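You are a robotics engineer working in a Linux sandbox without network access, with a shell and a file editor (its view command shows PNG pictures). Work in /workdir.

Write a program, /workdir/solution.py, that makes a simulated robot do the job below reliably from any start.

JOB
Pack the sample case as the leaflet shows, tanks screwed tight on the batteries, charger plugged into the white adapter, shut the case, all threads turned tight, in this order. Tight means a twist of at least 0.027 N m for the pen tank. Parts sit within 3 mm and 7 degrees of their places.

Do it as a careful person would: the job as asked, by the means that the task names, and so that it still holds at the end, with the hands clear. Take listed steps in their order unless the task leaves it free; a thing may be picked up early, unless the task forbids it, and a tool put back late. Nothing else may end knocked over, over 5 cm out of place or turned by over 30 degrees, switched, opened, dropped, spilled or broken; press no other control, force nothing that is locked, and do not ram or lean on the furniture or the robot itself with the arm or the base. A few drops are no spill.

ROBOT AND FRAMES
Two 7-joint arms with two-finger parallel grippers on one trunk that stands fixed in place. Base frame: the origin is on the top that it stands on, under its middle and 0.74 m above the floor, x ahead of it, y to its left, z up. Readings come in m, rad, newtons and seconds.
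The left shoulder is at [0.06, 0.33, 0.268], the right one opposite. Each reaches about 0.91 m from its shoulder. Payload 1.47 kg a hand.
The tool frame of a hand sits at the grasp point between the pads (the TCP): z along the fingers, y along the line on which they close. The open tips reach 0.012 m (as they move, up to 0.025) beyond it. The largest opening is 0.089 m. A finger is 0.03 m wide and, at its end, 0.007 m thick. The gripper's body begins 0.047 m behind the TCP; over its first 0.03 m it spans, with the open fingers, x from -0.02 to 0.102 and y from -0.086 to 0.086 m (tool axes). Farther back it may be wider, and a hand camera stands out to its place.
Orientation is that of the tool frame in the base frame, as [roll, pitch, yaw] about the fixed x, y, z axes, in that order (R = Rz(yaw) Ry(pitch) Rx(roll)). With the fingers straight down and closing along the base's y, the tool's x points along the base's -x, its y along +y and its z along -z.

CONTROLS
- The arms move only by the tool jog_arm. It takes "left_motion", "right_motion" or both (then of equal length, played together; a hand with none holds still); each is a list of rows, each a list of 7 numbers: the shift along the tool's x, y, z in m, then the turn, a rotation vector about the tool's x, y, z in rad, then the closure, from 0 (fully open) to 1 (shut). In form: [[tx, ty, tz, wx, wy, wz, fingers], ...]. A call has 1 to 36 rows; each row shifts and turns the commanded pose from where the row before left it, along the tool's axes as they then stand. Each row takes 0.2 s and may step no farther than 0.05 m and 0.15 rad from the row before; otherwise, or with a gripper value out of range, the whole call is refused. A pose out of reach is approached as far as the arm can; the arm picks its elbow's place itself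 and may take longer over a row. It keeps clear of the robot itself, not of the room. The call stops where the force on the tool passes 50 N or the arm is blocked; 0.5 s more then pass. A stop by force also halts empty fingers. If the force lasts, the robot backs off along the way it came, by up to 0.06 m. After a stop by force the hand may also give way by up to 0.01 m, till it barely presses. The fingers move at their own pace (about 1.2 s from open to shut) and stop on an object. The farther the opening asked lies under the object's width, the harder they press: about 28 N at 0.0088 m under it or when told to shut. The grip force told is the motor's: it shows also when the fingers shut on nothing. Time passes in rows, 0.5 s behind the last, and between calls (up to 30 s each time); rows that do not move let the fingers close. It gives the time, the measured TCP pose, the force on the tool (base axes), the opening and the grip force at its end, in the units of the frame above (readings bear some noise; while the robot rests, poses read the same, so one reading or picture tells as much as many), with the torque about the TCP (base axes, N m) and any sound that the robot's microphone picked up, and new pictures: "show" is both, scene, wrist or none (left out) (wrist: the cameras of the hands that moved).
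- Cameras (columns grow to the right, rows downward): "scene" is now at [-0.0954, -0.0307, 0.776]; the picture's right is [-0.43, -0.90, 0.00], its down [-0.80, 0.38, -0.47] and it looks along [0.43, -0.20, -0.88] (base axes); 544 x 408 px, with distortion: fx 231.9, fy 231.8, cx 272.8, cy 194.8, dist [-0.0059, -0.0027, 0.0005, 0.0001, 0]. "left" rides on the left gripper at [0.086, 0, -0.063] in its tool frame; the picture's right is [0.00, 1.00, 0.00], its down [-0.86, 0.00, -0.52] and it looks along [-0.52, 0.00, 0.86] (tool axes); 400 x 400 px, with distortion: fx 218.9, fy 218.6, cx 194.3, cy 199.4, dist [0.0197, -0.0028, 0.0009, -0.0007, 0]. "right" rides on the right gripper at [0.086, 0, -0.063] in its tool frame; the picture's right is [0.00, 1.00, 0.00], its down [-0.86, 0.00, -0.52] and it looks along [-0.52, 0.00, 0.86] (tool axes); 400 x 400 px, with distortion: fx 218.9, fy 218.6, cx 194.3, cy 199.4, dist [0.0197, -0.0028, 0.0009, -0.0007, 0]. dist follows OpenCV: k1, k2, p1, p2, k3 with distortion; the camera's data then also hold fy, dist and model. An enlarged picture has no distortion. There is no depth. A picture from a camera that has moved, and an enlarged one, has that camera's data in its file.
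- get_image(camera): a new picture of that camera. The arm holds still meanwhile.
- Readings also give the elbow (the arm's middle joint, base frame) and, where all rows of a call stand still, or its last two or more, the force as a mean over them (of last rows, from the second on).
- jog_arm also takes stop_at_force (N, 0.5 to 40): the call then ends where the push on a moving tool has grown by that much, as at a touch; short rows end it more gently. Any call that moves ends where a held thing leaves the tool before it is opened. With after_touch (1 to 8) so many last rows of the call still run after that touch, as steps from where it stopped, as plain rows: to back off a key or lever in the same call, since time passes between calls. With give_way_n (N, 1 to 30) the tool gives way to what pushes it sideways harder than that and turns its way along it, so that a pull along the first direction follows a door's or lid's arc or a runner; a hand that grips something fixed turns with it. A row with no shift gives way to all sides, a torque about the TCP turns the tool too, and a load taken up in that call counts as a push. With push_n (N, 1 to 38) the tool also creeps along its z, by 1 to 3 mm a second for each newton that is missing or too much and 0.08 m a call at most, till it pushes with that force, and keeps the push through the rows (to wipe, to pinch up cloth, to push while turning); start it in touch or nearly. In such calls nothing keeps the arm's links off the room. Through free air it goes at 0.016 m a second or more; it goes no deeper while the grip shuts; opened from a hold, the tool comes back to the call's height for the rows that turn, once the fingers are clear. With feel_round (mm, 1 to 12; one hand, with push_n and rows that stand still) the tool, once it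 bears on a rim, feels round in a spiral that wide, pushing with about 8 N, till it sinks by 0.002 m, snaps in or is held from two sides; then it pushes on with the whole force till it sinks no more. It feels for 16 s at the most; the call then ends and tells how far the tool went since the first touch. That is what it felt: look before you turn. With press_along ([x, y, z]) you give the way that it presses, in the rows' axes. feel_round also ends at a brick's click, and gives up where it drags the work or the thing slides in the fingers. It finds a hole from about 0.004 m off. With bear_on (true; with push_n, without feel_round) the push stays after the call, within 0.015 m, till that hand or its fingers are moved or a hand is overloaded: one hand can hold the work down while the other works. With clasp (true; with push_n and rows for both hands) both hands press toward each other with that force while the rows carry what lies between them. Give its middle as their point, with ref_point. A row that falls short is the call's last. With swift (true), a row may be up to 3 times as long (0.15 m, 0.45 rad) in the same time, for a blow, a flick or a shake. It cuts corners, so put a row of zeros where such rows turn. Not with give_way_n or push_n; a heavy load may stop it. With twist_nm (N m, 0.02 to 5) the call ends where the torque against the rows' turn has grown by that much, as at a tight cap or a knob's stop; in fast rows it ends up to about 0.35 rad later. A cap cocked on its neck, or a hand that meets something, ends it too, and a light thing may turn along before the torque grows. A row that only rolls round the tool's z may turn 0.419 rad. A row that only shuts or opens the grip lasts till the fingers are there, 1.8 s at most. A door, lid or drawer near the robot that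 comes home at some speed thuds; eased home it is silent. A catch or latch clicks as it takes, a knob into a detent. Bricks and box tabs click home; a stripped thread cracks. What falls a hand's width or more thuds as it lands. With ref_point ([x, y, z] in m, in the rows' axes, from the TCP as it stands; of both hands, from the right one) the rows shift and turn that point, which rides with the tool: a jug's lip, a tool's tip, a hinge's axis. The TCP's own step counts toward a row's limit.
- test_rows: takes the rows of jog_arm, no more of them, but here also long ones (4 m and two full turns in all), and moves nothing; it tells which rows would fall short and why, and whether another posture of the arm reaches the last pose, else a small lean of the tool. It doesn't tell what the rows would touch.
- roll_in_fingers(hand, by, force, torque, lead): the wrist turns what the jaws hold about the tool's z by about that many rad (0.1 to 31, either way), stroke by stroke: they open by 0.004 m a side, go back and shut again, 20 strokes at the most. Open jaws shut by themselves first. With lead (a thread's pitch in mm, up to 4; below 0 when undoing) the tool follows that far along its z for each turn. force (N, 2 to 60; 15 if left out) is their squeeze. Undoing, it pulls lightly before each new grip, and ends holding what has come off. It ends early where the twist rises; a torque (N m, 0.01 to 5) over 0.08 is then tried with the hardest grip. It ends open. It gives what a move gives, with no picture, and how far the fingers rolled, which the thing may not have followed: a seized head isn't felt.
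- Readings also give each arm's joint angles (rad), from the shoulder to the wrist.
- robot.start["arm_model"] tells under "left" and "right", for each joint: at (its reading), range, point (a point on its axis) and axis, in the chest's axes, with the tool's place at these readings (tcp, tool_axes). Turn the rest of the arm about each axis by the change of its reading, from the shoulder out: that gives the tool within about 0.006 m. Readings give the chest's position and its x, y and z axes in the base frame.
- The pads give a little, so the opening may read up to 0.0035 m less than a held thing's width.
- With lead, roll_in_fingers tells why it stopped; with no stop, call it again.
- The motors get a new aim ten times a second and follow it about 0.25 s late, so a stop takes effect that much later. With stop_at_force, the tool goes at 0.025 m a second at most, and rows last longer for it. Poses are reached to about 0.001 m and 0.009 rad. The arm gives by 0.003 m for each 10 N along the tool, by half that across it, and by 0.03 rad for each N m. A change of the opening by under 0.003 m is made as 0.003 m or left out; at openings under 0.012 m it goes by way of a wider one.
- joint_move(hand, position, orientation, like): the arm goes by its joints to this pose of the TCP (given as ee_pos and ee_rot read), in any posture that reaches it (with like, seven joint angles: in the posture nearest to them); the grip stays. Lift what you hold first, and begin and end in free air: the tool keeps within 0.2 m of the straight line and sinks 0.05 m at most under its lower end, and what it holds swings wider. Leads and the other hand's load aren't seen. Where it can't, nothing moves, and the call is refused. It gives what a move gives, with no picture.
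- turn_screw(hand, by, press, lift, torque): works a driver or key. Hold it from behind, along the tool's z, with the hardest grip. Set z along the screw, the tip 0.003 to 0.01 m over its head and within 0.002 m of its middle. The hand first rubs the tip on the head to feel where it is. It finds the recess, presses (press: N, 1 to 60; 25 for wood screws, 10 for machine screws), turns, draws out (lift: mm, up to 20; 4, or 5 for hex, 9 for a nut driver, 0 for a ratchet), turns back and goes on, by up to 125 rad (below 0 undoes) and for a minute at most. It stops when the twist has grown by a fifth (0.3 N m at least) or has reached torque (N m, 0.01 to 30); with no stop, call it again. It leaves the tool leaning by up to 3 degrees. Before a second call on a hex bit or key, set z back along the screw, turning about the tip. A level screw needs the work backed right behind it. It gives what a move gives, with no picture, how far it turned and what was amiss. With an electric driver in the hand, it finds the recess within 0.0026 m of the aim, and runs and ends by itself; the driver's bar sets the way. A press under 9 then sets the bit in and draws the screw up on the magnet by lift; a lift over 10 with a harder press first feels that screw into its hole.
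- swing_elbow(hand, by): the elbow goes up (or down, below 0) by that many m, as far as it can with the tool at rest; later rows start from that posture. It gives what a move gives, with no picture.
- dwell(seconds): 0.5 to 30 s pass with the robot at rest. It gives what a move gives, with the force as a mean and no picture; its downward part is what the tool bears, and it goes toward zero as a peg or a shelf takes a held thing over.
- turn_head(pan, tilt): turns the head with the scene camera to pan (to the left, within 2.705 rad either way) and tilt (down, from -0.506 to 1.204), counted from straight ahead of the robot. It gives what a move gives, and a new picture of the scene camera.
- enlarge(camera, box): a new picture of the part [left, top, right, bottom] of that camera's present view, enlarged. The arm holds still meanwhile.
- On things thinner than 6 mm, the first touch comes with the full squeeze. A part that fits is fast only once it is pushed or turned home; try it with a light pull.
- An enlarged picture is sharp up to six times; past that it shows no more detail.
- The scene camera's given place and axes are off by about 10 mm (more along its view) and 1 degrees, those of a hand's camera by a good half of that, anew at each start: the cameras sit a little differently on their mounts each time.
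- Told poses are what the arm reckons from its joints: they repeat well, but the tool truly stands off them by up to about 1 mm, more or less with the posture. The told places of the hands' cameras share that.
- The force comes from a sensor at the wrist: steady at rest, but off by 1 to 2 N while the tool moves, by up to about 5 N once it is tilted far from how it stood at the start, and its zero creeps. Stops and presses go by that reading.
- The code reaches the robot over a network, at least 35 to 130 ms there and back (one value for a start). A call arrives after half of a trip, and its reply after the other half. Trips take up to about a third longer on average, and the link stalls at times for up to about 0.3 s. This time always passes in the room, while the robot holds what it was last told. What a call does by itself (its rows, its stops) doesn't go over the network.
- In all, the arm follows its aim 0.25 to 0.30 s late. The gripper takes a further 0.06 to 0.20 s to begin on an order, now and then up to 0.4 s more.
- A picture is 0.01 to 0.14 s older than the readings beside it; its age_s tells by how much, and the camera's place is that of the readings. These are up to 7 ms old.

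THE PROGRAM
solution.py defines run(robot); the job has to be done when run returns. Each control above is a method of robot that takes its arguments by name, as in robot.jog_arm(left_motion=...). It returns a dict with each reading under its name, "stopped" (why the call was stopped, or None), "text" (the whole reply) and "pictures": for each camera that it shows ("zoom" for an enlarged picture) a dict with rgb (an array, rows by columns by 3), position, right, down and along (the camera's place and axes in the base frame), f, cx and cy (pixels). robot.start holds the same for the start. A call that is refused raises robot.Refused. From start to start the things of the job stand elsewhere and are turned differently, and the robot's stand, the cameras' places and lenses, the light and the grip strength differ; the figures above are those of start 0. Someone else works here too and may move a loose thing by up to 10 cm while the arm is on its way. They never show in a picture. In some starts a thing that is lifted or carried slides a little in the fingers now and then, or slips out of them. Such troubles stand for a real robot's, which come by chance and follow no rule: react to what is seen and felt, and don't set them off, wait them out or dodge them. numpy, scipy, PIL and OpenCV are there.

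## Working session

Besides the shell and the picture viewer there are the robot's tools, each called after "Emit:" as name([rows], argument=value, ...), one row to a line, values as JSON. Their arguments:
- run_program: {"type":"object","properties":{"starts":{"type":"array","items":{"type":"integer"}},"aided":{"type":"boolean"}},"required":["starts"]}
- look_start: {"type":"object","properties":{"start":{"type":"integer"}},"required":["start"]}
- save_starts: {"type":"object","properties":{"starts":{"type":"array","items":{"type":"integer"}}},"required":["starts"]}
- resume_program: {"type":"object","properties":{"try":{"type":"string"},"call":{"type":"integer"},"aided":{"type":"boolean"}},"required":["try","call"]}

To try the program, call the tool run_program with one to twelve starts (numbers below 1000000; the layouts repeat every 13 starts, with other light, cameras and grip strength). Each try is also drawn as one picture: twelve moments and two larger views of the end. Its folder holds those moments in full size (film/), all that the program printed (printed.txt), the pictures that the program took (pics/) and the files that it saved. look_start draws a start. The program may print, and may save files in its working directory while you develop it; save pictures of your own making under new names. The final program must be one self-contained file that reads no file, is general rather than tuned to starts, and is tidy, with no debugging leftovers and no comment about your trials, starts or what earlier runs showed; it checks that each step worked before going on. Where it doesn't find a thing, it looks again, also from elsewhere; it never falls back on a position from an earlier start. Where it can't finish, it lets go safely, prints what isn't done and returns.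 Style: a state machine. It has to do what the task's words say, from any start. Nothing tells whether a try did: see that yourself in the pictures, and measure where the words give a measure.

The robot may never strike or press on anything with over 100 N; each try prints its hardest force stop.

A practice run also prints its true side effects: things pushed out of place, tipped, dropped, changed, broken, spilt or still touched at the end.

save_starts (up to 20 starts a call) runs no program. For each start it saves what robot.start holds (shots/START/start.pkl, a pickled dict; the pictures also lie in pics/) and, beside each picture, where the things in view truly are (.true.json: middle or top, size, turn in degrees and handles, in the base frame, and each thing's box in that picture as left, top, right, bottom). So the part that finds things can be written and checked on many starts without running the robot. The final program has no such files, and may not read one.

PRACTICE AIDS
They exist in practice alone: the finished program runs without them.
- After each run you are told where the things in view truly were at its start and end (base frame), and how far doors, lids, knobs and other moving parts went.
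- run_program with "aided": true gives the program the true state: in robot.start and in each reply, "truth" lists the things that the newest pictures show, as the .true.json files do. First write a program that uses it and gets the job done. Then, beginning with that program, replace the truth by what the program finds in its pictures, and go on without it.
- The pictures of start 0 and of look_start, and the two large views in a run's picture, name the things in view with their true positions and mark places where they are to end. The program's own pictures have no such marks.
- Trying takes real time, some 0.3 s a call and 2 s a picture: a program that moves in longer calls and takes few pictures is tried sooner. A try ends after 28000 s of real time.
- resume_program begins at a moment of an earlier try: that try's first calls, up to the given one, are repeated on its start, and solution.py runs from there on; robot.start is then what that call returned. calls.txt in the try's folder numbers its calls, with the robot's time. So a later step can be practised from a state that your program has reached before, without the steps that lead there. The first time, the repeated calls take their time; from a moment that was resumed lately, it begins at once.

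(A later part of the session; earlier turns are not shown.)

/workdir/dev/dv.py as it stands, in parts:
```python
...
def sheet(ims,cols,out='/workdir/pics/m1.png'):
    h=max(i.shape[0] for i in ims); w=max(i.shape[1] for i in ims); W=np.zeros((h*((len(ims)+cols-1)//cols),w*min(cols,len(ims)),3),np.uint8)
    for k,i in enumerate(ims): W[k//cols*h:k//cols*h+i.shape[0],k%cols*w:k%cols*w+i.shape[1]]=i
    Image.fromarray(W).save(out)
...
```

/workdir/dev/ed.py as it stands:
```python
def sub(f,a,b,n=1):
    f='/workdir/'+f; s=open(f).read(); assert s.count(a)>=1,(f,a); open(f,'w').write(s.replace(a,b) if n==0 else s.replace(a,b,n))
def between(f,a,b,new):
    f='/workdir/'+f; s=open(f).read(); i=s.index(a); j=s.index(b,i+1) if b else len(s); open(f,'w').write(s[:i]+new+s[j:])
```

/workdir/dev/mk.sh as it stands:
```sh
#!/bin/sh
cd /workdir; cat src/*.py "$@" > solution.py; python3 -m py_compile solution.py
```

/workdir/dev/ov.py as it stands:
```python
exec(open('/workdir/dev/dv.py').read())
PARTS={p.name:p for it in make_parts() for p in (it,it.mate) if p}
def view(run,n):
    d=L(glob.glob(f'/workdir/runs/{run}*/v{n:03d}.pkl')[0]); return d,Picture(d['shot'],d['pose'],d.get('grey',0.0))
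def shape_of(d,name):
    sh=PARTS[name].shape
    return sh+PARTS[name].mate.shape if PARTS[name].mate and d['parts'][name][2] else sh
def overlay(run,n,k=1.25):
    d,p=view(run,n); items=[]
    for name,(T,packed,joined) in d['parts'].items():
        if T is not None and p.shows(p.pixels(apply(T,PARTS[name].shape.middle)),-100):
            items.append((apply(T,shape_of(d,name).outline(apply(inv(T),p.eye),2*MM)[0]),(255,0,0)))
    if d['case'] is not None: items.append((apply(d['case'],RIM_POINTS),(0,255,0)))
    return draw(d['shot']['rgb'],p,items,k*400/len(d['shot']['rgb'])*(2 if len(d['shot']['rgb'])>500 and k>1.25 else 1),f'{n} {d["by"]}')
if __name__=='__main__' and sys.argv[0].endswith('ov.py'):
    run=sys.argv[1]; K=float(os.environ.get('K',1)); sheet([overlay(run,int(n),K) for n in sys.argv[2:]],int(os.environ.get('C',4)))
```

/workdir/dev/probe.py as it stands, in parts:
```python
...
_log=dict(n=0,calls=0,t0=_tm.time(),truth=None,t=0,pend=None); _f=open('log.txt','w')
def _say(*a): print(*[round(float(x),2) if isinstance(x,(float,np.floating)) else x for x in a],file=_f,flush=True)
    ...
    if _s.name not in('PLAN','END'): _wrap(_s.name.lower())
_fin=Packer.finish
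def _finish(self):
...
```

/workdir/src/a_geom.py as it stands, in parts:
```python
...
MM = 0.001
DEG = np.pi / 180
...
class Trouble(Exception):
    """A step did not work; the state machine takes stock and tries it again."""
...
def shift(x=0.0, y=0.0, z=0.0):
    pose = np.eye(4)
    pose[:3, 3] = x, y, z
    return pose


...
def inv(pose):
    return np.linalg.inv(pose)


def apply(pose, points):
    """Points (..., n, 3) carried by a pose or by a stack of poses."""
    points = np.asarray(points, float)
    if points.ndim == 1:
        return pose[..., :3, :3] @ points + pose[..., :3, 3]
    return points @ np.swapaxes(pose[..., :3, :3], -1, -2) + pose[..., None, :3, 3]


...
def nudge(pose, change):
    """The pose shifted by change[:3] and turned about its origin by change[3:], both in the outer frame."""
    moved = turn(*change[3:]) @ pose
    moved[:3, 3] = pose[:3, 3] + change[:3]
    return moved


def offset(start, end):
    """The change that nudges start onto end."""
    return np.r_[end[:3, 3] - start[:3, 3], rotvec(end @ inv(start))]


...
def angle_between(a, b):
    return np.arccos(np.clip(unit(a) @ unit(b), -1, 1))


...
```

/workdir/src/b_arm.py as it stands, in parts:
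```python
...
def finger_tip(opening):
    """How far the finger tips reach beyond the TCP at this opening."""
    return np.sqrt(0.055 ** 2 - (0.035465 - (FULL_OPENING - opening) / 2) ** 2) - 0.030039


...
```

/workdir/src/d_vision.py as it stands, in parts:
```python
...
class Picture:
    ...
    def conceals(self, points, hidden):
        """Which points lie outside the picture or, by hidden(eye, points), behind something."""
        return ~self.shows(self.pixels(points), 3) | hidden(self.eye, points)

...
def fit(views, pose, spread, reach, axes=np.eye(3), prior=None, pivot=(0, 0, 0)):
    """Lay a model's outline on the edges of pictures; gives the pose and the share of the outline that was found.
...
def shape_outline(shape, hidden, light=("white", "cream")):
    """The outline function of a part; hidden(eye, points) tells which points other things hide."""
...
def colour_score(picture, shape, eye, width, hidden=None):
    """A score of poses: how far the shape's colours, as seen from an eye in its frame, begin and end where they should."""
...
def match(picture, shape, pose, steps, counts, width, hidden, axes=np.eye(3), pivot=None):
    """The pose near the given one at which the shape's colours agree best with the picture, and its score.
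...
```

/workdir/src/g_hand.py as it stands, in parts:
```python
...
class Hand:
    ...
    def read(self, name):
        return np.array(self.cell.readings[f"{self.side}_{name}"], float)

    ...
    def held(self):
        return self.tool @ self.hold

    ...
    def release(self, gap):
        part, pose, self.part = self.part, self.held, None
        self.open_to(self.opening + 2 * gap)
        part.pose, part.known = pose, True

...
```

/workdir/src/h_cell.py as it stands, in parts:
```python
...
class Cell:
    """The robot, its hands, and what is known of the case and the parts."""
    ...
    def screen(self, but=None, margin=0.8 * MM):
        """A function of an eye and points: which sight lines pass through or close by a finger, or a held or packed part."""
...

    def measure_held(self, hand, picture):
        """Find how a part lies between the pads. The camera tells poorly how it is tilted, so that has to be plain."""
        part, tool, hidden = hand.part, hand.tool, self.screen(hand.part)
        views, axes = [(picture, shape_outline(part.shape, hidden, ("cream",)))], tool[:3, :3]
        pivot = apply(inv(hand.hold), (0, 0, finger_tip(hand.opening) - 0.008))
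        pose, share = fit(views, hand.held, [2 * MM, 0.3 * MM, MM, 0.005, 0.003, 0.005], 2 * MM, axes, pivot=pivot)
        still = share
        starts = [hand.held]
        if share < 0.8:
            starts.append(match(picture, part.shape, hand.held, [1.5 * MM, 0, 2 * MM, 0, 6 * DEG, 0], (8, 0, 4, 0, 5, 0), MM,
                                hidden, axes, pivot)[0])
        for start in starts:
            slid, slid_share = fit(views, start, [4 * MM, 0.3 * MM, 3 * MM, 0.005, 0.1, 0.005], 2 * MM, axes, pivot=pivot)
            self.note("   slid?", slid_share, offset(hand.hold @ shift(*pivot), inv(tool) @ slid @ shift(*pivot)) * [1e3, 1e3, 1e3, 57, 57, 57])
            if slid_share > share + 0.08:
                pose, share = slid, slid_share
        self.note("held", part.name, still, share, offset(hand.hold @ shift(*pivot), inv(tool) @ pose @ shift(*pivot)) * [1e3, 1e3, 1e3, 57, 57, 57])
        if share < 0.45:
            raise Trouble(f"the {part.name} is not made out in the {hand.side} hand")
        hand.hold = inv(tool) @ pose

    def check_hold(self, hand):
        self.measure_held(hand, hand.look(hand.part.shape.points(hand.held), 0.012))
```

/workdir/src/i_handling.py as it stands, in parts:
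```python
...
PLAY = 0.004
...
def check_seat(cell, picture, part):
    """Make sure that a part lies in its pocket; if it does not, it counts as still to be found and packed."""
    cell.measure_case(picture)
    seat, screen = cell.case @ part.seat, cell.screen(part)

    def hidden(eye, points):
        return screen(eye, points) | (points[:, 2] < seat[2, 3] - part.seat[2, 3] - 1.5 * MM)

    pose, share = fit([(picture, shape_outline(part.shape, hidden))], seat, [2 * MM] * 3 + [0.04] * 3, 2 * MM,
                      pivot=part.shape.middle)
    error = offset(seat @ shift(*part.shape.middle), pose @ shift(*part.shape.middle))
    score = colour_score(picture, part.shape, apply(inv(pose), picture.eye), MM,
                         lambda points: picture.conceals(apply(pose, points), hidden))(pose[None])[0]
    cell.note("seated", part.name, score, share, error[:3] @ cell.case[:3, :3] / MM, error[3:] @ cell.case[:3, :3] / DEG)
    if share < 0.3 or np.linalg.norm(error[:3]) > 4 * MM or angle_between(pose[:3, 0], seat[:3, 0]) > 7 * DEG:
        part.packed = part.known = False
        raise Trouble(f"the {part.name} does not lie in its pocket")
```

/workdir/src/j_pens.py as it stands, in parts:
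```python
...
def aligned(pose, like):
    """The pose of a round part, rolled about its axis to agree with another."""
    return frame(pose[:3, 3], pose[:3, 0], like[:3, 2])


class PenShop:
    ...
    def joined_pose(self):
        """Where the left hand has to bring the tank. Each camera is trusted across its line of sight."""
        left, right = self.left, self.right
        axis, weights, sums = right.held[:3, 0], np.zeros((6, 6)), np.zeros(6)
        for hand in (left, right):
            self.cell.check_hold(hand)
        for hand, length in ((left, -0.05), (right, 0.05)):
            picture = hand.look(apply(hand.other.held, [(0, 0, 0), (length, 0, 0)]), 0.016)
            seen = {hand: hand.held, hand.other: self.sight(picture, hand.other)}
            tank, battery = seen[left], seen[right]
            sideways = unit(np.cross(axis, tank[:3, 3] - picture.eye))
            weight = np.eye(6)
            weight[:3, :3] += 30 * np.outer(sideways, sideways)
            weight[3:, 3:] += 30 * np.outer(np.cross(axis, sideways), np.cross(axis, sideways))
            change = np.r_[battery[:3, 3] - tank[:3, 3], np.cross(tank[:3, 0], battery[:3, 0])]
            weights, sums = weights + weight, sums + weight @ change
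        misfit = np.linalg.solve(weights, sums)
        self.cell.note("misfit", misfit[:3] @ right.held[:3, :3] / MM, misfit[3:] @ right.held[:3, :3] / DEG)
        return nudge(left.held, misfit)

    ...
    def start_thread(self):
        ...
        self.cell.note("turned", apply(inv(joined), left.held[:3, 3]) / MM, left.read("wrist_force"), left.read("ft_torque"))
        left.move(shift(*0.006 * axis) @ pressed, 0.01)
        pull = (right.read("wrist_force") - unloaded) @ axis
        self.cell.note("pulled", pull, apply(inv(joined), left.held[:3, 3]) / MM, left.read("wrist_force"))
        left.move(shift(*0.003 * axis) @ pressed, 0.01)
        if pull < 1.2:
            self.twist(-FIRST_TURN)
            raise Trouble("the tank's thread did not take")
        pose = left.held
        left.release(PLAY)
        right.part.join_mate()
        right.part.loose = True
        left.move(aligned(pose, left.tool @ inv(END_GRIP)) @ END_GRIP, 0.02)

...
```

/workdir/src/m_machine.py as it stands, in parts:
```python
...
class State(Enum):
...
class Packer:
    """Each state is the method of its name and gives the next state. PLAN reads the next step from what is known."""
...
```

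View /workdir/pics/m1.png

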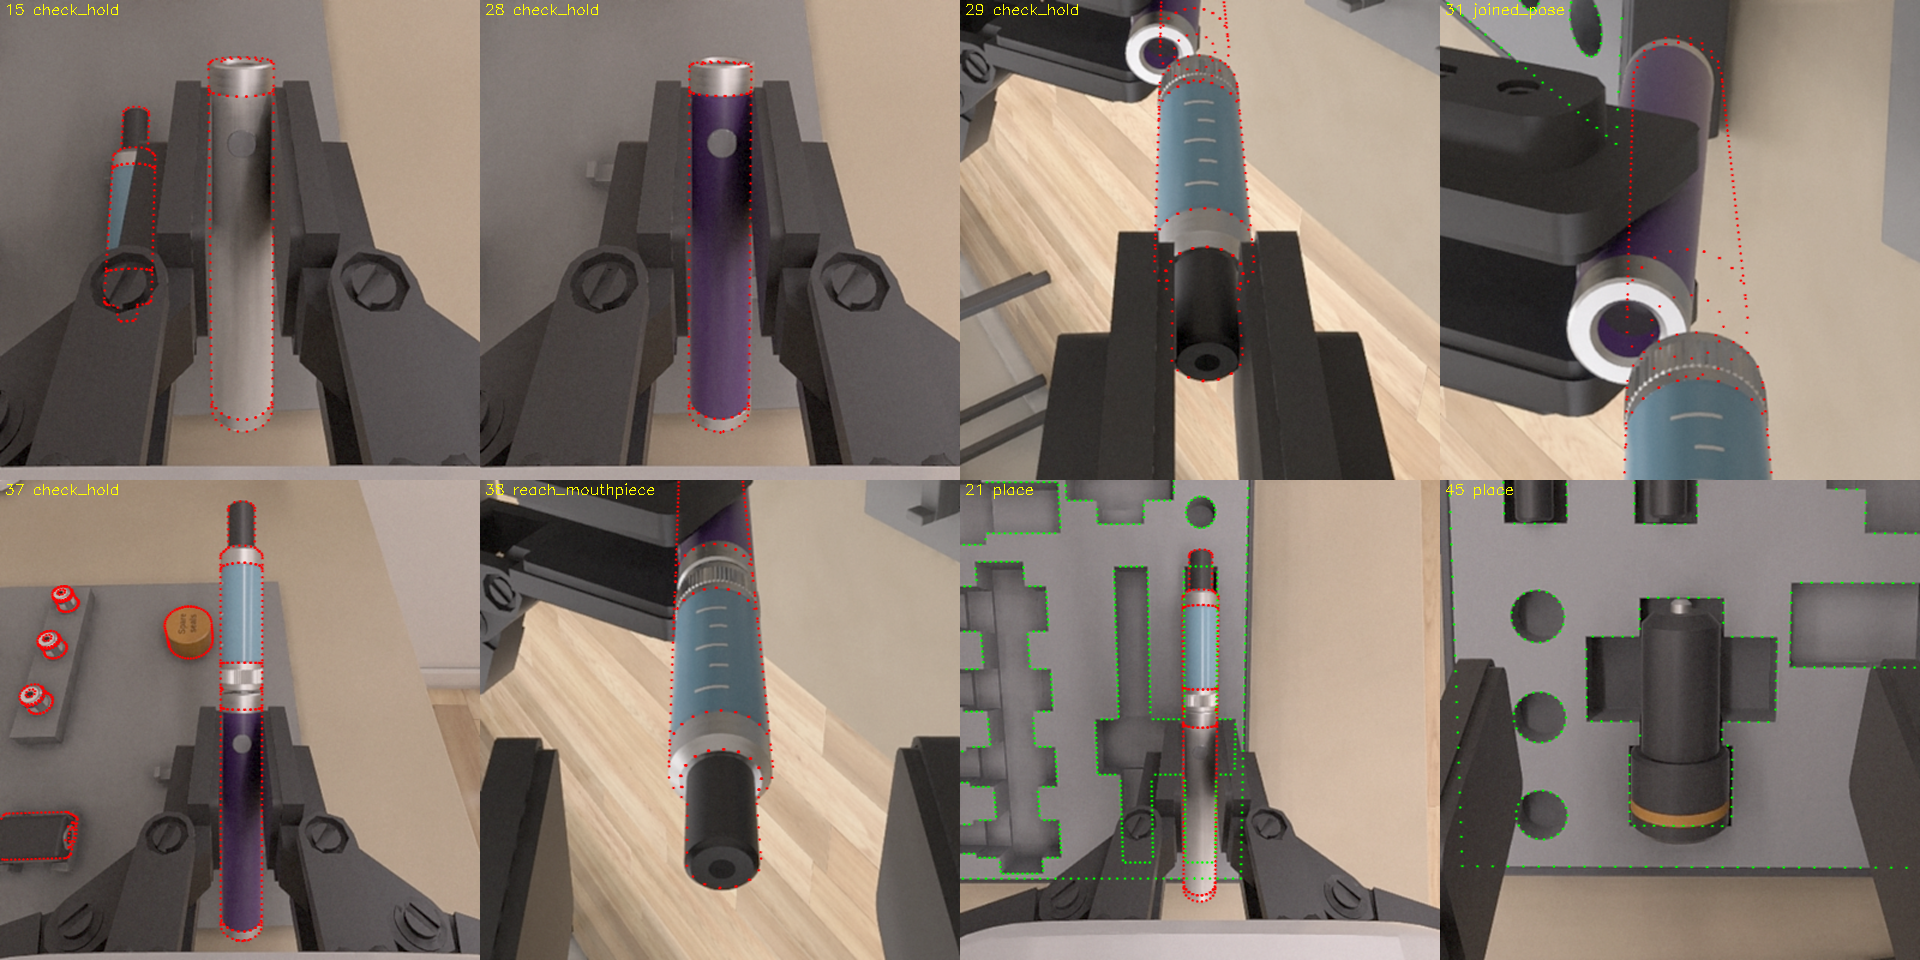

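```bash
cd /workdir
python3 - <<'E'
exec(open('/workdir/dev/ed.py').read())
between('src/h_cell.py','    def measure_held','    def check_hold','''    def measure_held(self, hand, picture):
        """Find how a part lies between the pads. Whether it has slid is told by the edges that run from pad to pad."""
        part, tool, hidden = hand.part, hand.tool, self.screen(hand.part)
        outline, axes = shape_outline(part.shape, hidden, ("cream",)), tool[:3, :3]
        pivot = apply(inv(hand.hold), (0, 0, finger_tip(hand.opening) - 0.008))

        def crosswise(picture, pose):
            points, across, brighter = outline(picture, pose)
            keep = np.abs(across @ hand.hold[1, :3]) < 0.75
            return points[keep], across[keep], brighter[keep]

        pose, share = fit([(picture, crosswise)], hand.held, [MM, 0.1 * MM, 0.2 * MM, 0.001, 0.003, 0.001], 1.5 * MM, axes, pivot=pivot)
        still = share
        if share < 0.8:
            found = match(picture, part.shape, hand.held, [1.5 * MM, 0, 2 * MM, 0, 6 * DEG, 0], (8, 0, 4, 0, 5, 0), MM,
                          hidden, axes, pivot)[0]
            for start in (hand.held, found):
                slid, slid_share = fit([(picture, crosswise)], start, [2 * MM, 0.1 * MM, 3 * MM, 0.001, 0.04, 0.001], 2 * MM, axes,
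                                       hand.held, pivot)
                self.note("   slid?", slid_share, offset(hand.hold @ shift(*pivot), inv(tool) @ slid @ shift(*pivot)) * [1e3, 1e3, 1e3, 57, 57, 57])
                if slid_share > share + 0.12:
                    pose, share = slid, slid_share
        pose, whole = fit([(picture, outline)], pose, [0.01 * MM, 0.3 * MM, 0.01 * MM, 0.005, 0.0002, 0.005], MM, axes, pivot=pivot)
        self.note("held", part.name, still, share, whole, offset(hand.hold @ shift(*pivot), inv(tool) @ pose @ shift(*pivot)) * [1e3, 1e3, 1e3, 57, 57, 57])
        if max(share, whole) < 0.45:
            raise Trouble(f"the {part.name} is not made out in the {hand.side} hand")
        hand.hold = inv(tool) @ pose

''')
between('src/i_handling.py','    pose, share = fit([(picture, shape_outline(part.shape, hidden))], seat',None,'''    pose, share = fit([(picture, shape_outline(part.shape, hidden))], seat, [2 * MM, 2 * MM, 0.05 * MM, 0.002, 0.002, 0.04], 2 * MM,
                      pivot=part.shape.middle)
    error = offset(seat @ shift(*part.shape.middle), pose @ shift(*part.shape.middle))
    score = colour_score(picture, part.shape, apply(inv(pose), picture.eye), MM,
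                         lambda points: picture.conceals(apply(pose, points), hidden))(pose[None])[0]
    cell.note("seated", part.name, score, share, error[:3] @ cell.case[:3, :3] / MM, error[3:] @ cell.case[:3, :3] / DEG)
    if share < 0.3 or np.linalg.norm(error[:3]) > 4 * MM or angle_between(pose[:3, 0], seat[:3, 0]) > 7 * DEG:
        part.packed = part.known = False
        raise Trouble(f"the {part.name} does not lie in its pocket")


''')
sub('src/j_pens.py','''            tank, battery = seen[left], seen[right]
''','''            tank, battery, sighted[hand.other] = seen[left], seen[right], seen[hand.other]
''')
sub('src/j_pens.py','axis, weights, sums = right.held[:3, 0], np.zeros((6, 6)), np.zeros(6)','axis, weights, sums, sighted = right.held[:3, 0], np.zeros((6, 6)), np.zeros(6), {}')
sub('src/j_pens.py','''        return nudge(left.held, misfit)''','''        joined = nudge(left.held, misfit)
        right.hold = inv(right.tool) @ between_pads(right, sighted[right])
        return joined''') if False else None
sub('src/j_pens.py','''        pose = left.held
        left.release(PLAY)
''','''        pose = left.held
        right.hold = inv(right.tool) @ aligned(joined, right.held)
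        left.release(PLAY)
''')
sub('src/j_pens.py','tank, battery, sighted[hand.other] = seen[left], seen[right], seen[hand.other]','tank, battery = seen[left], seen[right]')
sub('src/j_pens.py',', np.zeros(6), {}',', np.zeros(6)'); sub('src/j_pens.py','sums, sighted =','sums =')
sub('dev/probe.py',"_fin=Packer.finish","""_mh=Cell.measure_held
def _mh2(self,hand,picture):
    try: _mh(self,hand,picture)
    finally:
        if _log['truth']:
            c=apply(hand.held,hand.part.shape.middle); t=min(_log['truth'],key=lambda t:np.linalg.norm(c-t['centre']))
            _say('        true',t['name'][:12],(t['centre']-c)@hand.tool[:3,:3]*1e3,'tilt',t.get('tilt'),'vs',np.degrees(np.arccos(abs(hand.held[2,0]))))
Cell.measure_held=_mh2
_rec=Packer.recover
Packer.recover=lambda self: State.FINISH if sum(self.troubles.values())>=3 else _rec(self)
_fin=Packer.finish""")
E
dev/mk.sh dev/probe.py
```

```text
(no output)
```

Emit:
run_program(starts=[3,5,7,9], aided=true)

```text
start 3: the program ran to its end; ended at 692 s after 420 calls; force stops 0; side effects: sc bottle tobacco is still touched; picture: runs/025_start3/film.png
truly, at the start (base frame, m): sample case middle [0.281, -0.243, 0.013], turned 84.0 degrees; white pen battery middle [0.332, -0.58, 0.02], turned 152.0 degrees; purple pen battery middle [0.288, -0.557, 0.02], turned 152.0 degrees; tobacco sample bottle middle [0.167, -0.549, 0.02], turned -118.0 degrees; menthol sample bottle middle [0.214, -0.461, 0.02], turned -118.0 degrees; vanilla sample bottle middle [0.143, -0.593, 0.02], turned -118.0 degrees; cherry sample bottle middle [0.19, -0.505, 0.02], turned -118.0 degrees; white mains adapter middle [0.162, -0.039, 0.02], turned 92.0 degrees; car adapter middle [0.153, 0.06, 0.02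], turned -178.0 degrees; spare coil middle [0.221, 0.039, 0.02], turned 92.0 degrees; spare coil middle [0.22, 0.079, 0.02], turned 92.0 degrees; spare coil middle [0.218, 0.119, 0.02], turned 92.0 degrees; seal tin middle [0.307, 0.097, 0.014], turned 92.0 degrees; pen tank middle [0.356, -0.013, 0.02], turned -178.0 degrees; pen tank middle [0.306, -0.015, 0.02], turned -178.0 degrees; plug-in charger middle [0.236, -0.036, 0.02], turned 92.0 degrees
truly, at the end (base frame, m): sample case middle [0.281, -0.243, 0.013], turned 84.0 degrees; white pen battery middle [0.337, -0.321, 0.025], turned 174.0 degrees; purple pen battery middle [0.305, -0.317, 0.025], turned 174.0 degrees; tobacco sample bottle middle [0.381, -0.74, 0.13], turned 90.0 degrees; menthol sample bottle middle [0.236, -0.3, 0.026], turned -96.0 degrees; vanilla sample bottle middle [0.24, -0.262, 0.026], turned -96.0 degrees; cherry sample bottle middle [0.243, -0.224, 0.026], turned -96.0 degrees; white mains adapter middle [0.234, -0.179, 0.027], turned 84.0 degrees; car adapter middle [0.319, -0.165, 0.027], turned 174.0 degrees; spare coil middle [0.221, 0.039, 0.02], turned 92.0 degrees; spare coil middle [0.22, 0.079, 0.02], turned 92.0 degrees; spare coil middle [0.218, 0.119, 0.02], turned 92.0 degrees; seal tin middle [0.257, 0.011, 0.014], turned 100.0 degrees; pen tank middle [0.344, -0.252, 0.025], turned -6.0 degrees; pen tank middle [0.313, -0.248, 0.025], turned -6.0 degrees; plug-in charger middle [0.266, -0.183, 0.027], turned 85.0 degrees
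PLACE: the case is not where it was
PLACE: the case is not where it was
PLACE: the case is not where it was
Not done: the brown bottle is not packed; the tin is not packed; the coil 1 is not packed; the coil 2 is not packed; the coil 3 is not packed; the case is not shut

start 5: the program ran to its end; ended at 592 s after 367 calls; force stops 0; side effects: sc charger is still touched; picture: runs/025_start5/film.png
truly, at the start (base frame, m): sample case middle [0.268, -0.283, 0.013], turned 94.0 degrees; white pen battery middle [0.319, -0.595, 0.02], turned 162.0 degrees; purple pen battery middle [0.272, -0.58, 0.02], turned 162.0 degrees; tobacco sample bottle middle [0.15, -0.594, 0.02], turned -108.0 degrees; menthol sample bottle middle [0.181, -0.499, 0.02], turned -108.0 degrees; vanilla sample bottle middle [0.135, -0.641, 0.02], turned -108.0 degrees; cherry sample bottle middle [0.166, -0.546, 0.02], turned -108.0 degrees; white mains adapter middle [0.144, -0.022, 0.02], turned 81.0 degrees; car adapter middle [0.154, 0.077, 0.02], turned 171.0 degrees; spare coil middle [0.217, 0.043, 0.02], turned 81.0 degrees; spare coil middle [0.223, 0.083, 0.02], turned 81.0 degrees; spare coil middle [0.229, 0.122, 0.02], turned 81.0 degrees; seal tin middle [0.312, 0.084, 0.014], turned 81.0 degrees; pen tank middle [0.34, -0.033, 0.02], turned 171.0 degrees; pen tank middle [0.29, -0.025, 0.02], turned 171.0 degrees; plug-in charger middle [0.218, -0.033, 0.02], turned 81.0 degrees
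truly, at the end (base frame, m): sample case middle [0.268, -0.283, 0.013], turned 94.0 degrees; white pen battery middle [0.337, -0.35, 0.025], turned -176.0 degrees; purple pen battery middle [0.305, -0.353, 0.025], turned -176.0 degrees; tobacco sample bottle middle [0.15, -0.594, 0.02], turned -108.0 degrees; menthol sample bottle middle [0.181, -0.499, 0.02], turned -108.0 degrees; vanilla sample bottle middle [0.135, -0.641, 0.02], turned -108.0 degrees; cherry sample bottle middle [0.166, -0.546, 0.02], turned -108.0 degrees; white mains adapter middle [0.426, 0.24, 0.1], turned -90.0 degrees; car adapter middle [0.291, -0.201, 0.027], turned -177.0 degrees; spare coil middle [0.217, 0.043, 0.02], turned 81.0 degrees; spare coil middle [0.223, 0.083, 0.02], turned 81.0 degrees; spare coil middle [0.229, 0.122, 0.02], turned 81.0 degrees; seal tin middle [0.312, 0.084, 0.014], turned 81.0 degrees; pen tank middle [0.332, -0.281, 0.025], turned 4.0 degrees; pen tank middle [0.3, -0.284, 0.025], turned 4.0 degrees; plug-in charger middle [0.404, 0.24, 0.131], turned -90.0 degrees
START_THREAD: the tank's thread did not take
PLUG_IN: the plug does not find the socket
PLUG_IN: the plug does not go home
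Not done: the charger is not packed; the red bottle is not packed; the yellow bottle is not packed; the green bottle is not packed; the brown bottle is not packed; the tin is not packed; the coil 1 is not packed; the coil 2 is not packed; the coil 3 is not packed; the case is not shut

start 7: the program ran to its end; ended at 449 s after 259 calls; force stops 0; side effects: none; picture: runs/025_start7/film.png
truly, at the start (base frame, m): sample case middle [0.3, -0.206, 0.013], turned 88.0 degrees; white pen battery middle [0.353, -0.453, 0.02], turned -175.0 degrees; purple pen battery middle [0.303, -0.458, 0.02], turned -175.0 degrees; tobacco sample bottle middle [0.198, -0.519, 0.02], turned -85.0 degrees; menthol sample bottle middle [0.188, -0.42, 0.02], turned -85.0 degrees; vanilla sample bottle middle [0.203, -0.569, 0.02], turned -85.0 degrees; cherry sample bottle middle [0.193, -0.469, 0.02], turned -85.0 degrees; white mains adapter middle [0.154, 0.009, 0.02], turned 96.0 degrees; car adapter middle [0.139, 0.107, 0.02], turned -174.0 degrees; spare coil middle [0.199, 0.169, 0.02], turned 96.0 degrees; seal tin middle [0.289, 0.154, 0.014], turned 96.0 degrees; pen tank middle [0.346, 0.048, 0.02], turned -174.0 degrees; pen tank middle [0.296, 0.042, 0.02], turned -174.0 degrees; plug-in charger middle [0.228, 0.016, 0.02], turned 96.0 degrees; sample case leaflet middle [-0.051, -0.613, 0.133], turned 87.0 degrees; sample case lid middle [0.178, -0.202, 0.112], turned to 100.0 degrees (shut 0.0, open 100.0)
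truly, at the end (base frame, m): sample case middle [0.3, -0.206, 0.013], turned 88.0 degrees; white pen battery middle [0.362, -0.279, 0.025], turned 178.0 degrees; purple pen battery middle [0.331, -0.278, 0.025], turned 178.0 degrees; tobacco sample bottle middle [0.198, -0.519, 0.02], turned -85.0 degrees; menthol sample bottle middle [0.188, -0.42, 0.02], turned -85.0 degrees; vanilla sample bottle middle [0.202, -0.569, 0.02], turned -85.0 degrees; cherry sample bottle middle [0.193, -0.469, 0.02], turned -85.0 degrees; white mains adapter middle [0.154, 0.009, 0.02], turned 96.0 degrees; car adapter middle [0.139, 0.107, 0.02], turned -174.0 degrees; seal tin middle [0.289, 0.154, 0.014], turned 96.0 degrees; pen tank middle [0.364, -0.21, 0.025], turned -2.0 degrees; pen tank middle [0.333, -0.209, 0.025], turned -2.0 degrees; plug-in charger middle [0.228, 0.016, 0.02], turned 96.0 degrees; parts board middle [0.236, 0.093, 0.009], turned 96.0 degrees; parts board middle [0.252, -0.494, 0.009], turned 95.0 degrees; sample case leaflet middle [-0.051, -0.613, 0.133], turned 87.0 degrees
truly, parts that move: sample case lid turns from 0 (shut) to 100 (open) degrees: 100 at the start, 100 to 100 on the way, 100 at the end
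START_THREAD: the tank's stud does not go into the battery
PICK: the right hand finds no free posture
PICK: the right hand finds no free posture
Not done: the car adapter is not packed; the charger is not packed; the red bottle is not packed; the yellow bottle is not packed; the green bottle is not packed; the brown bottle is not packed; the tin is not packed; the coil 1 is not packed; the coil 2 is not packed; the coil 3 is not packed; the case is not shut

start 9: the program ran to its end; ended at 198 s after 220 calls; force stops 0; side effects: none; picture: runs/025_start9/film.png
truly, at the start (base frame, m): sample case middle [0.301, -0.258, 0.013], turned 77.0 degrees; white pen battery middle [0.329, -0.518, 0.02], turned -156.0 degrees; purple pen battery middle [0.283, -0.538, 0.02], turned -156.0 degrees; tobacco sample bottle middle [0.203, -0.631, 0.02], turned -66.0 degrees; menthol sample bottle middle [0.162, -0.54, 0.02], turned -66.0 degrees; vanilla sample bottle middle [0.224, -0.676, 0.02], turned -66.0 degrees; cherry sample bottle middle [0.182, -0.585, 0.02], turned -66.0 degrees; white mains adapter middle [0.136, 0.028, 0.02], turned 82.0 degrees; car adapter middle [0.144, 0.127, 0.02], turned 172.0 degrees; seal tin middle [0.302, 0.137, 0.014], turned 82.0 degrees; pen tank middle [0.332, 0.02, 0.02], turned 172.0 degrees; pen tank middle [0.282, 0.027, 0.02], turned 172.0 degrees; plug-in charger middle [0.21, 0.018, 0.02], turned 82.0 degrees; sample case leaflet middle [-0.047, -0.612, 0.133], turned 86.0 degrees; sample case lid middle [0.183, -0.23, 0.112], turned to 100.0 degrees (shut 0.0, open 100.0); parts board middle [0.235, 0.09, 0.009], turned 82.0 degrees
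truly, at the end (base frame, m): sample case middle [0.301, -0.258, 0.013], turned 77.0 degrees; white pen battery middle [0.329, -0.518, 0.02], turned -156.0 degrees; purple pen battery middle [0.283, -0.538, 0.02], turned -156.0 degrees; tobacco sample bottle middle [0.203, -0.631, 0.02], turned -66.0 degrees; menthol sample bottle middle [0.162, -0.54, 0.02], turned -66.0 degrees; vanilla sample bottle middle [0.224, -0.676, 0.02], turned -66.0 degrees; white mains adapter middle [0.136, 0.028, 0.02], turned 82.0 degrees; car adapter middle [0.144, 0.127, 0.02], turned 172.0 degrees; seal tin middle [0.302, 0.137, 0.014], turned 82.0 degrees; pen tank middle [0.332, 0.02, 0.02], turned 172.0 degrees; pen tank middle [0.282, 0.027, 0.02], turned 172.0 degrees; plug-in charger middle [0.21, 0.018, 0.02], turned 82.0 degrees; parts board middle [0.246, -0.589, 0.009], turned 114.0 degrees; parts board middle [0.235, 0.09, 0.009], turned 82.0 degrees; sample case leaflet middle [-0.047, -0.612, 0.133], turned 86.0 degrees
truly, parts that move: sample case lid turns from 0 (shut) to 100 (open) degrees: 100 at the start, 100 to 100 on the way, 100 at the end
SEARCH: not found: coil 3
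SEARCH: not found: coil 3
SEARCH: not found: coil 3
Not done: the white battery is not packed; the purple battery is not packed; the car adapter is not packed; the charger is not packed; the red bottle is not packed; the yellow bottle is not packed; the green bottle is not packed; the brown bottle is not packed; the tin is not packed; the coil 1 is not packed; the coil 2 is not packed; the coil 3 is not packed; the case is not shut
```

```bash
cd /workdir; ls runs | tail -4; for r in runs/025*; do echo $r; grep -E "TROUBLE|FINISH|stop|thud" $r/log.txt | cut -c1-150; done
```

```text
025_start3
025_start5
025_start7
025_start9
runs/025_start3
  TROUBLE the case is not where it was [call 377]
  TROUBLE the case is not where it was [call 397]
  TROUBLE the case is not where it was [call 416]
FINISH brown bottle [call 416, t 686, real 991]
runs/025_start5
  TROUBLE the tank's thread did not take [call 199]
  TROUBLE the plug does not find the socket [call 351]
  TROUBLE the plug does not go home [call 365]
FINISH charger [call 365, t 590, real 866]
runs/025_start7
  TROUBLE the tank's stud does not go into the battery [call 130]
  TROUBLE the right hand finds no free posture [call 255]
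  TROUBLE the right hand finds no free posture [call 257]
FINISH car adapter [call 257, t 446, real 575]
runs/025_start9
  TROUBLE not found: coil 3 [call 97]
  TROUBLE not found: coil 3 [call 157]
  TROUBLE not found: coil 3 [call 217]
FINISH  [call 217, t 192, real 287]
```

```bash
cd /workdir; grep -A400 "PICK car" runs/025_start3/log.txt | grep -v "slid?" | cut -c1-130 | head -90
```

```text
PICK car adapter [call 192, t 392, real 524]
    v35 pick car adapter right 0 2.77
    v36 resting car adapter 0.93 0.87
PLACE car adapter [call 202, t 406, real 540]
    v37 held car adapter 0.78 0.98 0.94 [-0.01 -0.04 -0.21 -0.09  3.42  0.14]
        true car adapter [ 0.38 -0.19  0.16] tilt 94 vs 86.32
    v38 held car adapter 0.94 0.94 0.93 [-0.11 -0.    0.05 -0.02  0.01 -0.01]
        true car adapter [0.64 0.18 0.38] tilt 90 vs 89.74
    v38 seat car adapter [ 0.35  0.55 -0.76] [ 0.   0.3 -0.6]
    v39 seated car adapter 0.72 0.73 [ 0.93 -0.08 -0.01] [-0.01 -0.    0.45]
PICK white adapter [call 221, t 432, real 570]
    v39 pick white adapter left 1 3.45
    v40 resting white adapter 0.98 0.91
STAND_UP white adapter [call 233, t 452, real 590]
    v41 held white adapter 0.89 0.89 0.81 [-0.85 -0.13  0.47  0.28 -0.   -0.05]
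        true white mains  [0.52 0.69 0.58] tilt 0 vs 0.48
PICK charger [call 241, t 465, real 608]
    v41 pick charger left 1 3.19
    v42 resting charger 0.97 0.67
PLUG_IN charger [call 250, t 478, real 621]
    v43 held charger 0.64 0.78 0.79 [ 1.77  0.1  -0.66 -0.25 -3.71  0.16]
        true plug-in char [0.49 0.52 0.88] tilt 1 vs 3.78
    v43 resting white adapter 1.0 0.91
    v44 held charger 0.78 0.93 0.94 [-1.17 -0.05 -0.1  -0.03  6.46  0.03]
        true plug-in char [0.74 0.29 0.38] tilt 3 vs 6.01
    v44 resting white adapter 0.99 0.8
    v44 entered [-6.41  0.15  0.52] [-0.4 -1.1 -1.1]
    v44 pushed [-4.07  0.34  0.49] [-0.7 -0.9  1.6] []
    [261] heard snap
    v44 pushed [0.02 0.44 0.74] [-0.4 -1.2  3.3] ['snap']
PLACE charger [call 262, t 497, real 650]
    v45 held charger 0.88 0.88 0.93 [-0.22  0.26  0.08  0.03  0.15 -0.04]
        true plug-in char [ -9.16  -0.44 -10.64] tilt 86 vs 89.75
    v46 held charger 0.88 0.88 0.92 [-0.06 -0.03  0.01 -0.06  0.09 -0.02]
        true plug-in char [ -9.54   0.01 -10.72] tilt 87 vs 89.7
    v46 seat charger [-0.32 -0.39  4.73] [-0.4 -1.2  0.1]
    v47 seated charger 0.82 0.77 [-0.07  0.08  0.02] [0.01 0.03 0.73]
PICK red bottle [call 279, t 516, real 684]
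    v47 pick red bottle right 0 2.84
    v48 resting red bottle 0.9 0.96
PLACE red bottle [call 292, t 537, real 709]
    v49 held red bottle 0.95 0.95 0.87 [ 0.14 -0.02 -0.1  -0.03 -0.02  0.08]
        true cherry sampl [ 0.22 -0.03  0.95] tilt 90 vs 89.98
    v50 held red bottle 0.95 0.95 0.89 [-0.    0.02  0.03 -0.05 -0.02  0.11]
        true cherry sampl [0.36 0.38 0.5 ] tilt 90 vs 89.54
    v50 seat red bottle [-0.46  0.06 -0.01] [ 0.5 -0.2 -0.5]
    v51 seated red bottle 0.93 0.96 [-0.41  0.01 -0.01] [0.   0.09 0.17]
PICK yellow bottle [call 311, t 562, real 767]
    v51 pick yellow bottle right 0 2.8
    v52 resting yellow bottle 0.98 0.85
PLACE yellow bottle [call 326, t 583, real 797]
    v53 held yellow bottle 0.52 0.71 0.71 [ 0.15 -0.05  1.3  -0.03 -4.12  0.06]
        true vanilla samp [-0.01 -0.12  1.1 ] tilt 94 vs 85.85
    v54 held yellow bottle 0.76 0.76 0.8 [ 0.02 -0.02 -0.02 -0.02 -0.02  0.03]
        true vanilla samp [ 0.13 -0.45  0.62] tilt 90 vs 89.61
    v54 seat yellow bottle [ 0.01 -0.13  0.16] [ 0.2  0.5 -0.3]
    v55 seated yellow bottle 0.94 0.84 [ 0.21 -0.26 -0.02] [ 0.    0.07 -0.05]
PICK green bottle [call 343, t 603, real 834]
    v55 pick green bottle right 0 2.48
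    v56 resting green bottle 0.93 0.94
PLACE green bottle [call 352, t 614, real 849]
    v57 held green bottle 0.93 0.93 0.82 [ 0.01 -0.05 -0.04  0.06 -0.07 -0.09]
        true menthol samp [0.64 0.23 0.76] tilt 90 vs 89.95
    v58 held green bottle 0.96 0.96 0.92 [-0.05 -0.    0.09 -0.02 -0.05  0.05]
        true menthol samp [ 0.63 -0.1   0.75] tilt 90 vs 90.0
    v58 seat green bottle [ 0.15  0.44 -0.12] [-0.1  0.7 -0.1]
    v59 seated green bottle 0.9 0.94 [ 0.51  0.29 -0.01] [ 0.    0.1  -0.11]
PICK brown bottle [call 365, t 629, real 878]
    v59 pick brown bottle right 0 2.43
    v60 resting brown bottle 0.89 0.95
PLACE brown bottle [call 374, t 642, real 897]
  TROUBLE the case is not where it was [call 377]
RECOVER brown bottle [call 377, t 644, real 903]
SEARCH brown bottle [call 380, t 647, real 908]
PLACE brown bottle [call 393, t 656, real 933]
  TROUBLE the case is not where it was [call 397]
RECOVER brown bottle [call 397, t 664, real 948]
SEARCH brown bottle [call 400, t 667, real 952]
PLACE brown bottle [call 412, t 677, real 976]
  TROUBLE the case is not where it was [call 416]
    sample case [ -0.72  -1.84 -12.71] 84.0 0
    white pen battery [ 63.64 -73.1   -0.72] 174.0 90
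    purple pen battery [ 31.4  -72.69  -0.65] 174.0 90
    tobacco sample bottle [ -40.81 -100.83   46.55] -96.0 96
    menthol sample bottle [-39.07 -63.48   0.48] -96.0 90
    vanilla sample bottle [-39.32 -25.27   0.41] -96.0 90
    cherry sample bottle [-40.58  12.83   0.35] -96.0 90
    white mains adapter [-54.53  56.55   1.3 ] 84.0 90
    car adapter [28.38 79.93  1.09] 174.0 90
    pen tank [62.91 -3.75 -0.84] -6.0 90
```

```bash
cd /workdir && grep -E -B12 -A3 "TROUBLE the tank" runs/025_start5/log.txt runs/025_start7/log.txt -h | cut -c1-130; grep -A100 "PICK white adapter" runs/025_start5/log.txt | cut -c1-130; grep -E "find coil|PICK car|pick car" runs/025_start[579]/log.txt -h | head -16
```

```text
    v33 held tank 2 1.0 1.0 0.96 [-0.06 -0.    0.06 -0.11  0.04 -0.03]
        true pen tank [0.46 0.07 0.3 ] tilt 55 vs 55.08
    v34    slid? 0.76 [-3.04  0.05  3.3   0.   -2.75 -0.01]
    v34    slid? 0.76 [-3.06  0.05  3.33  0.   -2.78 -0.01]
    v34 held purple battery 0.68 0.68 0.66 [-0.05 -0.05  0.08 -0.01 -0.06  0.02]
        true purple pen b [ 0.84 -0.51 -0.7 ] tilt 55 vs 55.41
    v35 sight purple battery 0.77 [ 0.41 -0.93  0.69  0.74  0.23 -0.7 ]
    v36 sight tank 2 0.82 [ 0.09 -0.04  0.01  0.06 -0.    0.16]
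    v36 misfit [-21.85  -0.06   0.73] [ 0.   -0.36 -0.19]
    v36 touch True [ 0.85 -0.06 -0.01] [-0.8 -2.5  3.2]
    v36 turned [-1.87 -0.21  0.08] [-1.1  0.8  5.8] [ 0.57 -0.09  0.12]
    v36 pulled 0.61 [ 1.68 -0.08  0.11] [-0.4 -3.8  2.6]
  TROUBLE the tank's thread did not take [call 199]
RECOVER purple battery [call 199, t 323, real 453]
START_THREAD purple battery [call 203, t 327, real 458]
    v37    slid? 0.79 [-2.98  0.06  3.19 -0.01 -2.68  0.02]
--
    v19 held white battery 0.66 0.66 0.78 [-0.21  0.03 -0.09  0.04 -0.1  -0.09]
        true white pen ba [ 0.53 -0.52  0.  ] tilt 55 vs 55.1
    v20 held tank 1 1.0 1.0 0.96 [-0.03  0.01  0.04 -0.16  0.08 -0.01]
        true pen tank [-0.13  0.09  0.36] tilt 55 vs 55.1
    v21    slid? 0.73 [-0.75  0.05  0.82  0.01 -0.8  -0.03]
    v21    slid? 0.46 [ 9.71 -0.1   0.28 -0.01 -5.15  0.03]
    v21 held white battery 0.76 0.76 0.81 [-0.04 -0.04  0.02  0.01 -0.12 -0.02]
        true white pen ba [0.58 0.12 0.26] tilt 55 vs 55.22
    v22 sight white battery 0.4 [-1.38  0.69 -1.65 -0.75 -0.6   0.42]
    v23 sight tank 1 0.83 [-0.03 -0.94 -0.35  0.08  0.23 -0.01]
    v23 misfit [-22.16   0.02  -1.63] [0.   0.84 0.33]
    v23 touch True [ 3.53 -0.17  0.49] [-1.   0.4  1.5]
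  TROUBLE the tank's stud does not go into the battery [call 130]
RECOVER white battery [call 130, t 162, real 232]
START_THREAD white battery [call 133, t 166, real 235]
    v24    slid? 0.73 [-0.77  0.06  0.88  0.   -0.7  -0.01]
PICK white adapter [call 273, t 480, real 674]
    v48 pick white adapter left 0 2.88
    v49 resting white adapter 1.0 0.93
STAND_UP white adapter [call 285, t 499, real 699]
    v50 held white adapter 0.82 0.82 0.78 [-0.66  0.07  0.8  -0.15  0.89  0.02]
        true white mains  [ 0.03  0.45 -0.64] tilt 0 vs 1.04
PICK charger [call 293, t 512, real 726]
    v50 pick charger left 1 3.23
    v51 resting charger 0.97 0.8
PLUG_IN charger [call 302, t 524, real 746]
    v52    slid? 0.93 [-0.08 -0.1   1.72  0.01  4.1  -0.  ]
    v52    slid? 0.93 [-0.07 -0.1   1.71  0.01  4.09 -0.  ]
    v52 held charger 0.52 0.93 0.9 [-0.08 -0.05  1.72 -0.02  4.1   0.03]
        true plug-in char [ 0.15  0.02 -0.73] tilt 1 vs 4.12
    v52 resting white adapter 1.0 0.92
    v53 held charger 0.91 0.91 0.93 [-0.    0.01 -0.01 -0.06 -0.02  0.04]
        true plug-in char [ 1.18 -0.17 -0.33] tilt 6 vs 1.41
    v53 resting white adapter 0.99 0.75
    v53 entered [-9.88 -0.41  0.39] [-1.4  2.   0.2]
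    v53 entered [-9.98  0.03  0.29] [-1.6  2.  -0.2]
    v53 entered [-10.02  -0.03  -0.33] [-1.3  2.  -0.2]
    v53 entered [-9.67  0.7   0.02] [-1.1  1.9  0. ]
    v53 entered [-10.13  -0.39   0.18] [-1.6  1.8 -0.1]
    v53 entered [-8.26 -0.12  1.54] [-1.5  1.9  0.7]
    v53 entered [-9.99  0.14 -1.47] [-1.6  1.8 -0.2]
  TROUBLE the plug does not find the socket [call 351]
RECOVER charger [call 351, t 574, real 837]
PLUG_IN charger [call 354, t 577, real 843]
    v54 held charger 0.86 0.86 0.91 [-0.02 -0.03  0.05  0.01 -0.01  0.03]
        true plug-in char [ 0.53  0.4  -0.53] tilt 6 vs 1.48
    v54 resting white adapter 1.0 0.82
    v55 held charger 0.84 0.84 0.86 [ 0.07  0.04 -0.03  0.01 -0.03  0.  ]
        true plug-in char [ 0.27  0.13 -0.25] tilt 6 vs 1.62
    v55 resting white adapter 0.94 0.77
    v55 entered [-6.93  0.11 -0.23] [-1.3  1.8 -1.2]
    v55 pushed [-5.39  0.43  0.13] [-2.1  1.9  1.6] []
    v55 pushed [-4.67  0.43  0.19] [-1.7  2.3  3.2] []
  TROUBLE the plug does not go home [call 365]
    sample case [ -0.6   -0.16 -13.17] 94.0 0
    white pen battery [ 64.13 -71.34  -1.46] -176.0 90
    purple pen battery [ 32.01 -72.34  -1.37] -176.0 90
    car adapter [27.5  80.23  0.87] -177.0 90
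    pen tank [63.44 -2.16 -1.35] 4.0 90
    pen tank [31.31 -3.16 -1.26] 4.0 90
FINISH charger [call 365, t 590, real 866]
    v9 find coil 1 [0.5  0.45 0.44 0.17 0.1 ]
    v9 find coil 2 [0.45 0.44 0.17 0.1  0.1 ]
    v9 find coil 3 [0.45 0.44 0.17 0.1  0.1 ]
    v10 find coil 2 [0.39 0.36 0.09 0.07]
    v10 find coil 3 [0.39 0.36 0.09 0.07]
    v11 find coil 2 [0.05 0.02 0.01]
    v11 find coil 3 [0.05 0.02 0.01]
    v12 find coil 2 [0.11 0.05 0.04 0.01]
    v12 find coil 3 [0.11 0.05 0.04 0.01]
    v13 find coil 2 [0.61 0.55 0.02 0.01]
    v13 find coil 3 [0.55 0.02 0.01]
PICK car adapter [call 245, t 444, real 624]
    v44 pick car adapter right 0 2.46
    v9 find coil 1 [0.69 0.67 0.67 0.11 0.11]
    v9 find coil 2 [0.67 0.67 0.11 0.11 0.1 ]
    v9 find coil 3 [0.67 0.11 0.11 0.1  0.08]
```

```bash
cd /workdir && python3 - <<'E'
exec(open('/workdir/dev/ov.py').read())
ims=[overlay('025_start9',9,1.2),overlay('025_start9',13,1.2),overlay('025_start7',22,1.2),overlay('025_start3',61,1.2),overlay('025_start5',51,1.2),overlay('025_start5',52,1.2),overlay('025_start5',53,1.2),overlay('025_start3',43,1.2)]
sheet(ims,4)
E
grep "find coil 3" runs/025_start9/log.txt | head -12
```

```text
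    v9 find coil 3 [0.45 0.43 0.43 0.12 0.12]
    v10 find coil 3 [0.05 0.04 0.04 0.02]
    v11 find coil 3 [0.07]
    v12 find coil 3 [0.16 0.11 0.09 0.02]
    v13 find coil 3 [0.11 0.06 0.03 0.02]
    v14 find coil 3 [0.4  0.09 0.08 0.07]
    v15 find coil 3 [0.5  0.46 0.05 0.05]
    v16 find coil 3 [0.07 0.02]
    v17 find coil 3 [ 0.11  0.1  -0.03]
    v18 find coil 3 [0.04 0.03 0.03 0.02]
    v19 find coil 3 [0.07 0.03]
    v20 find coil 3 [0.11 0.09 0.06 0.03]
```

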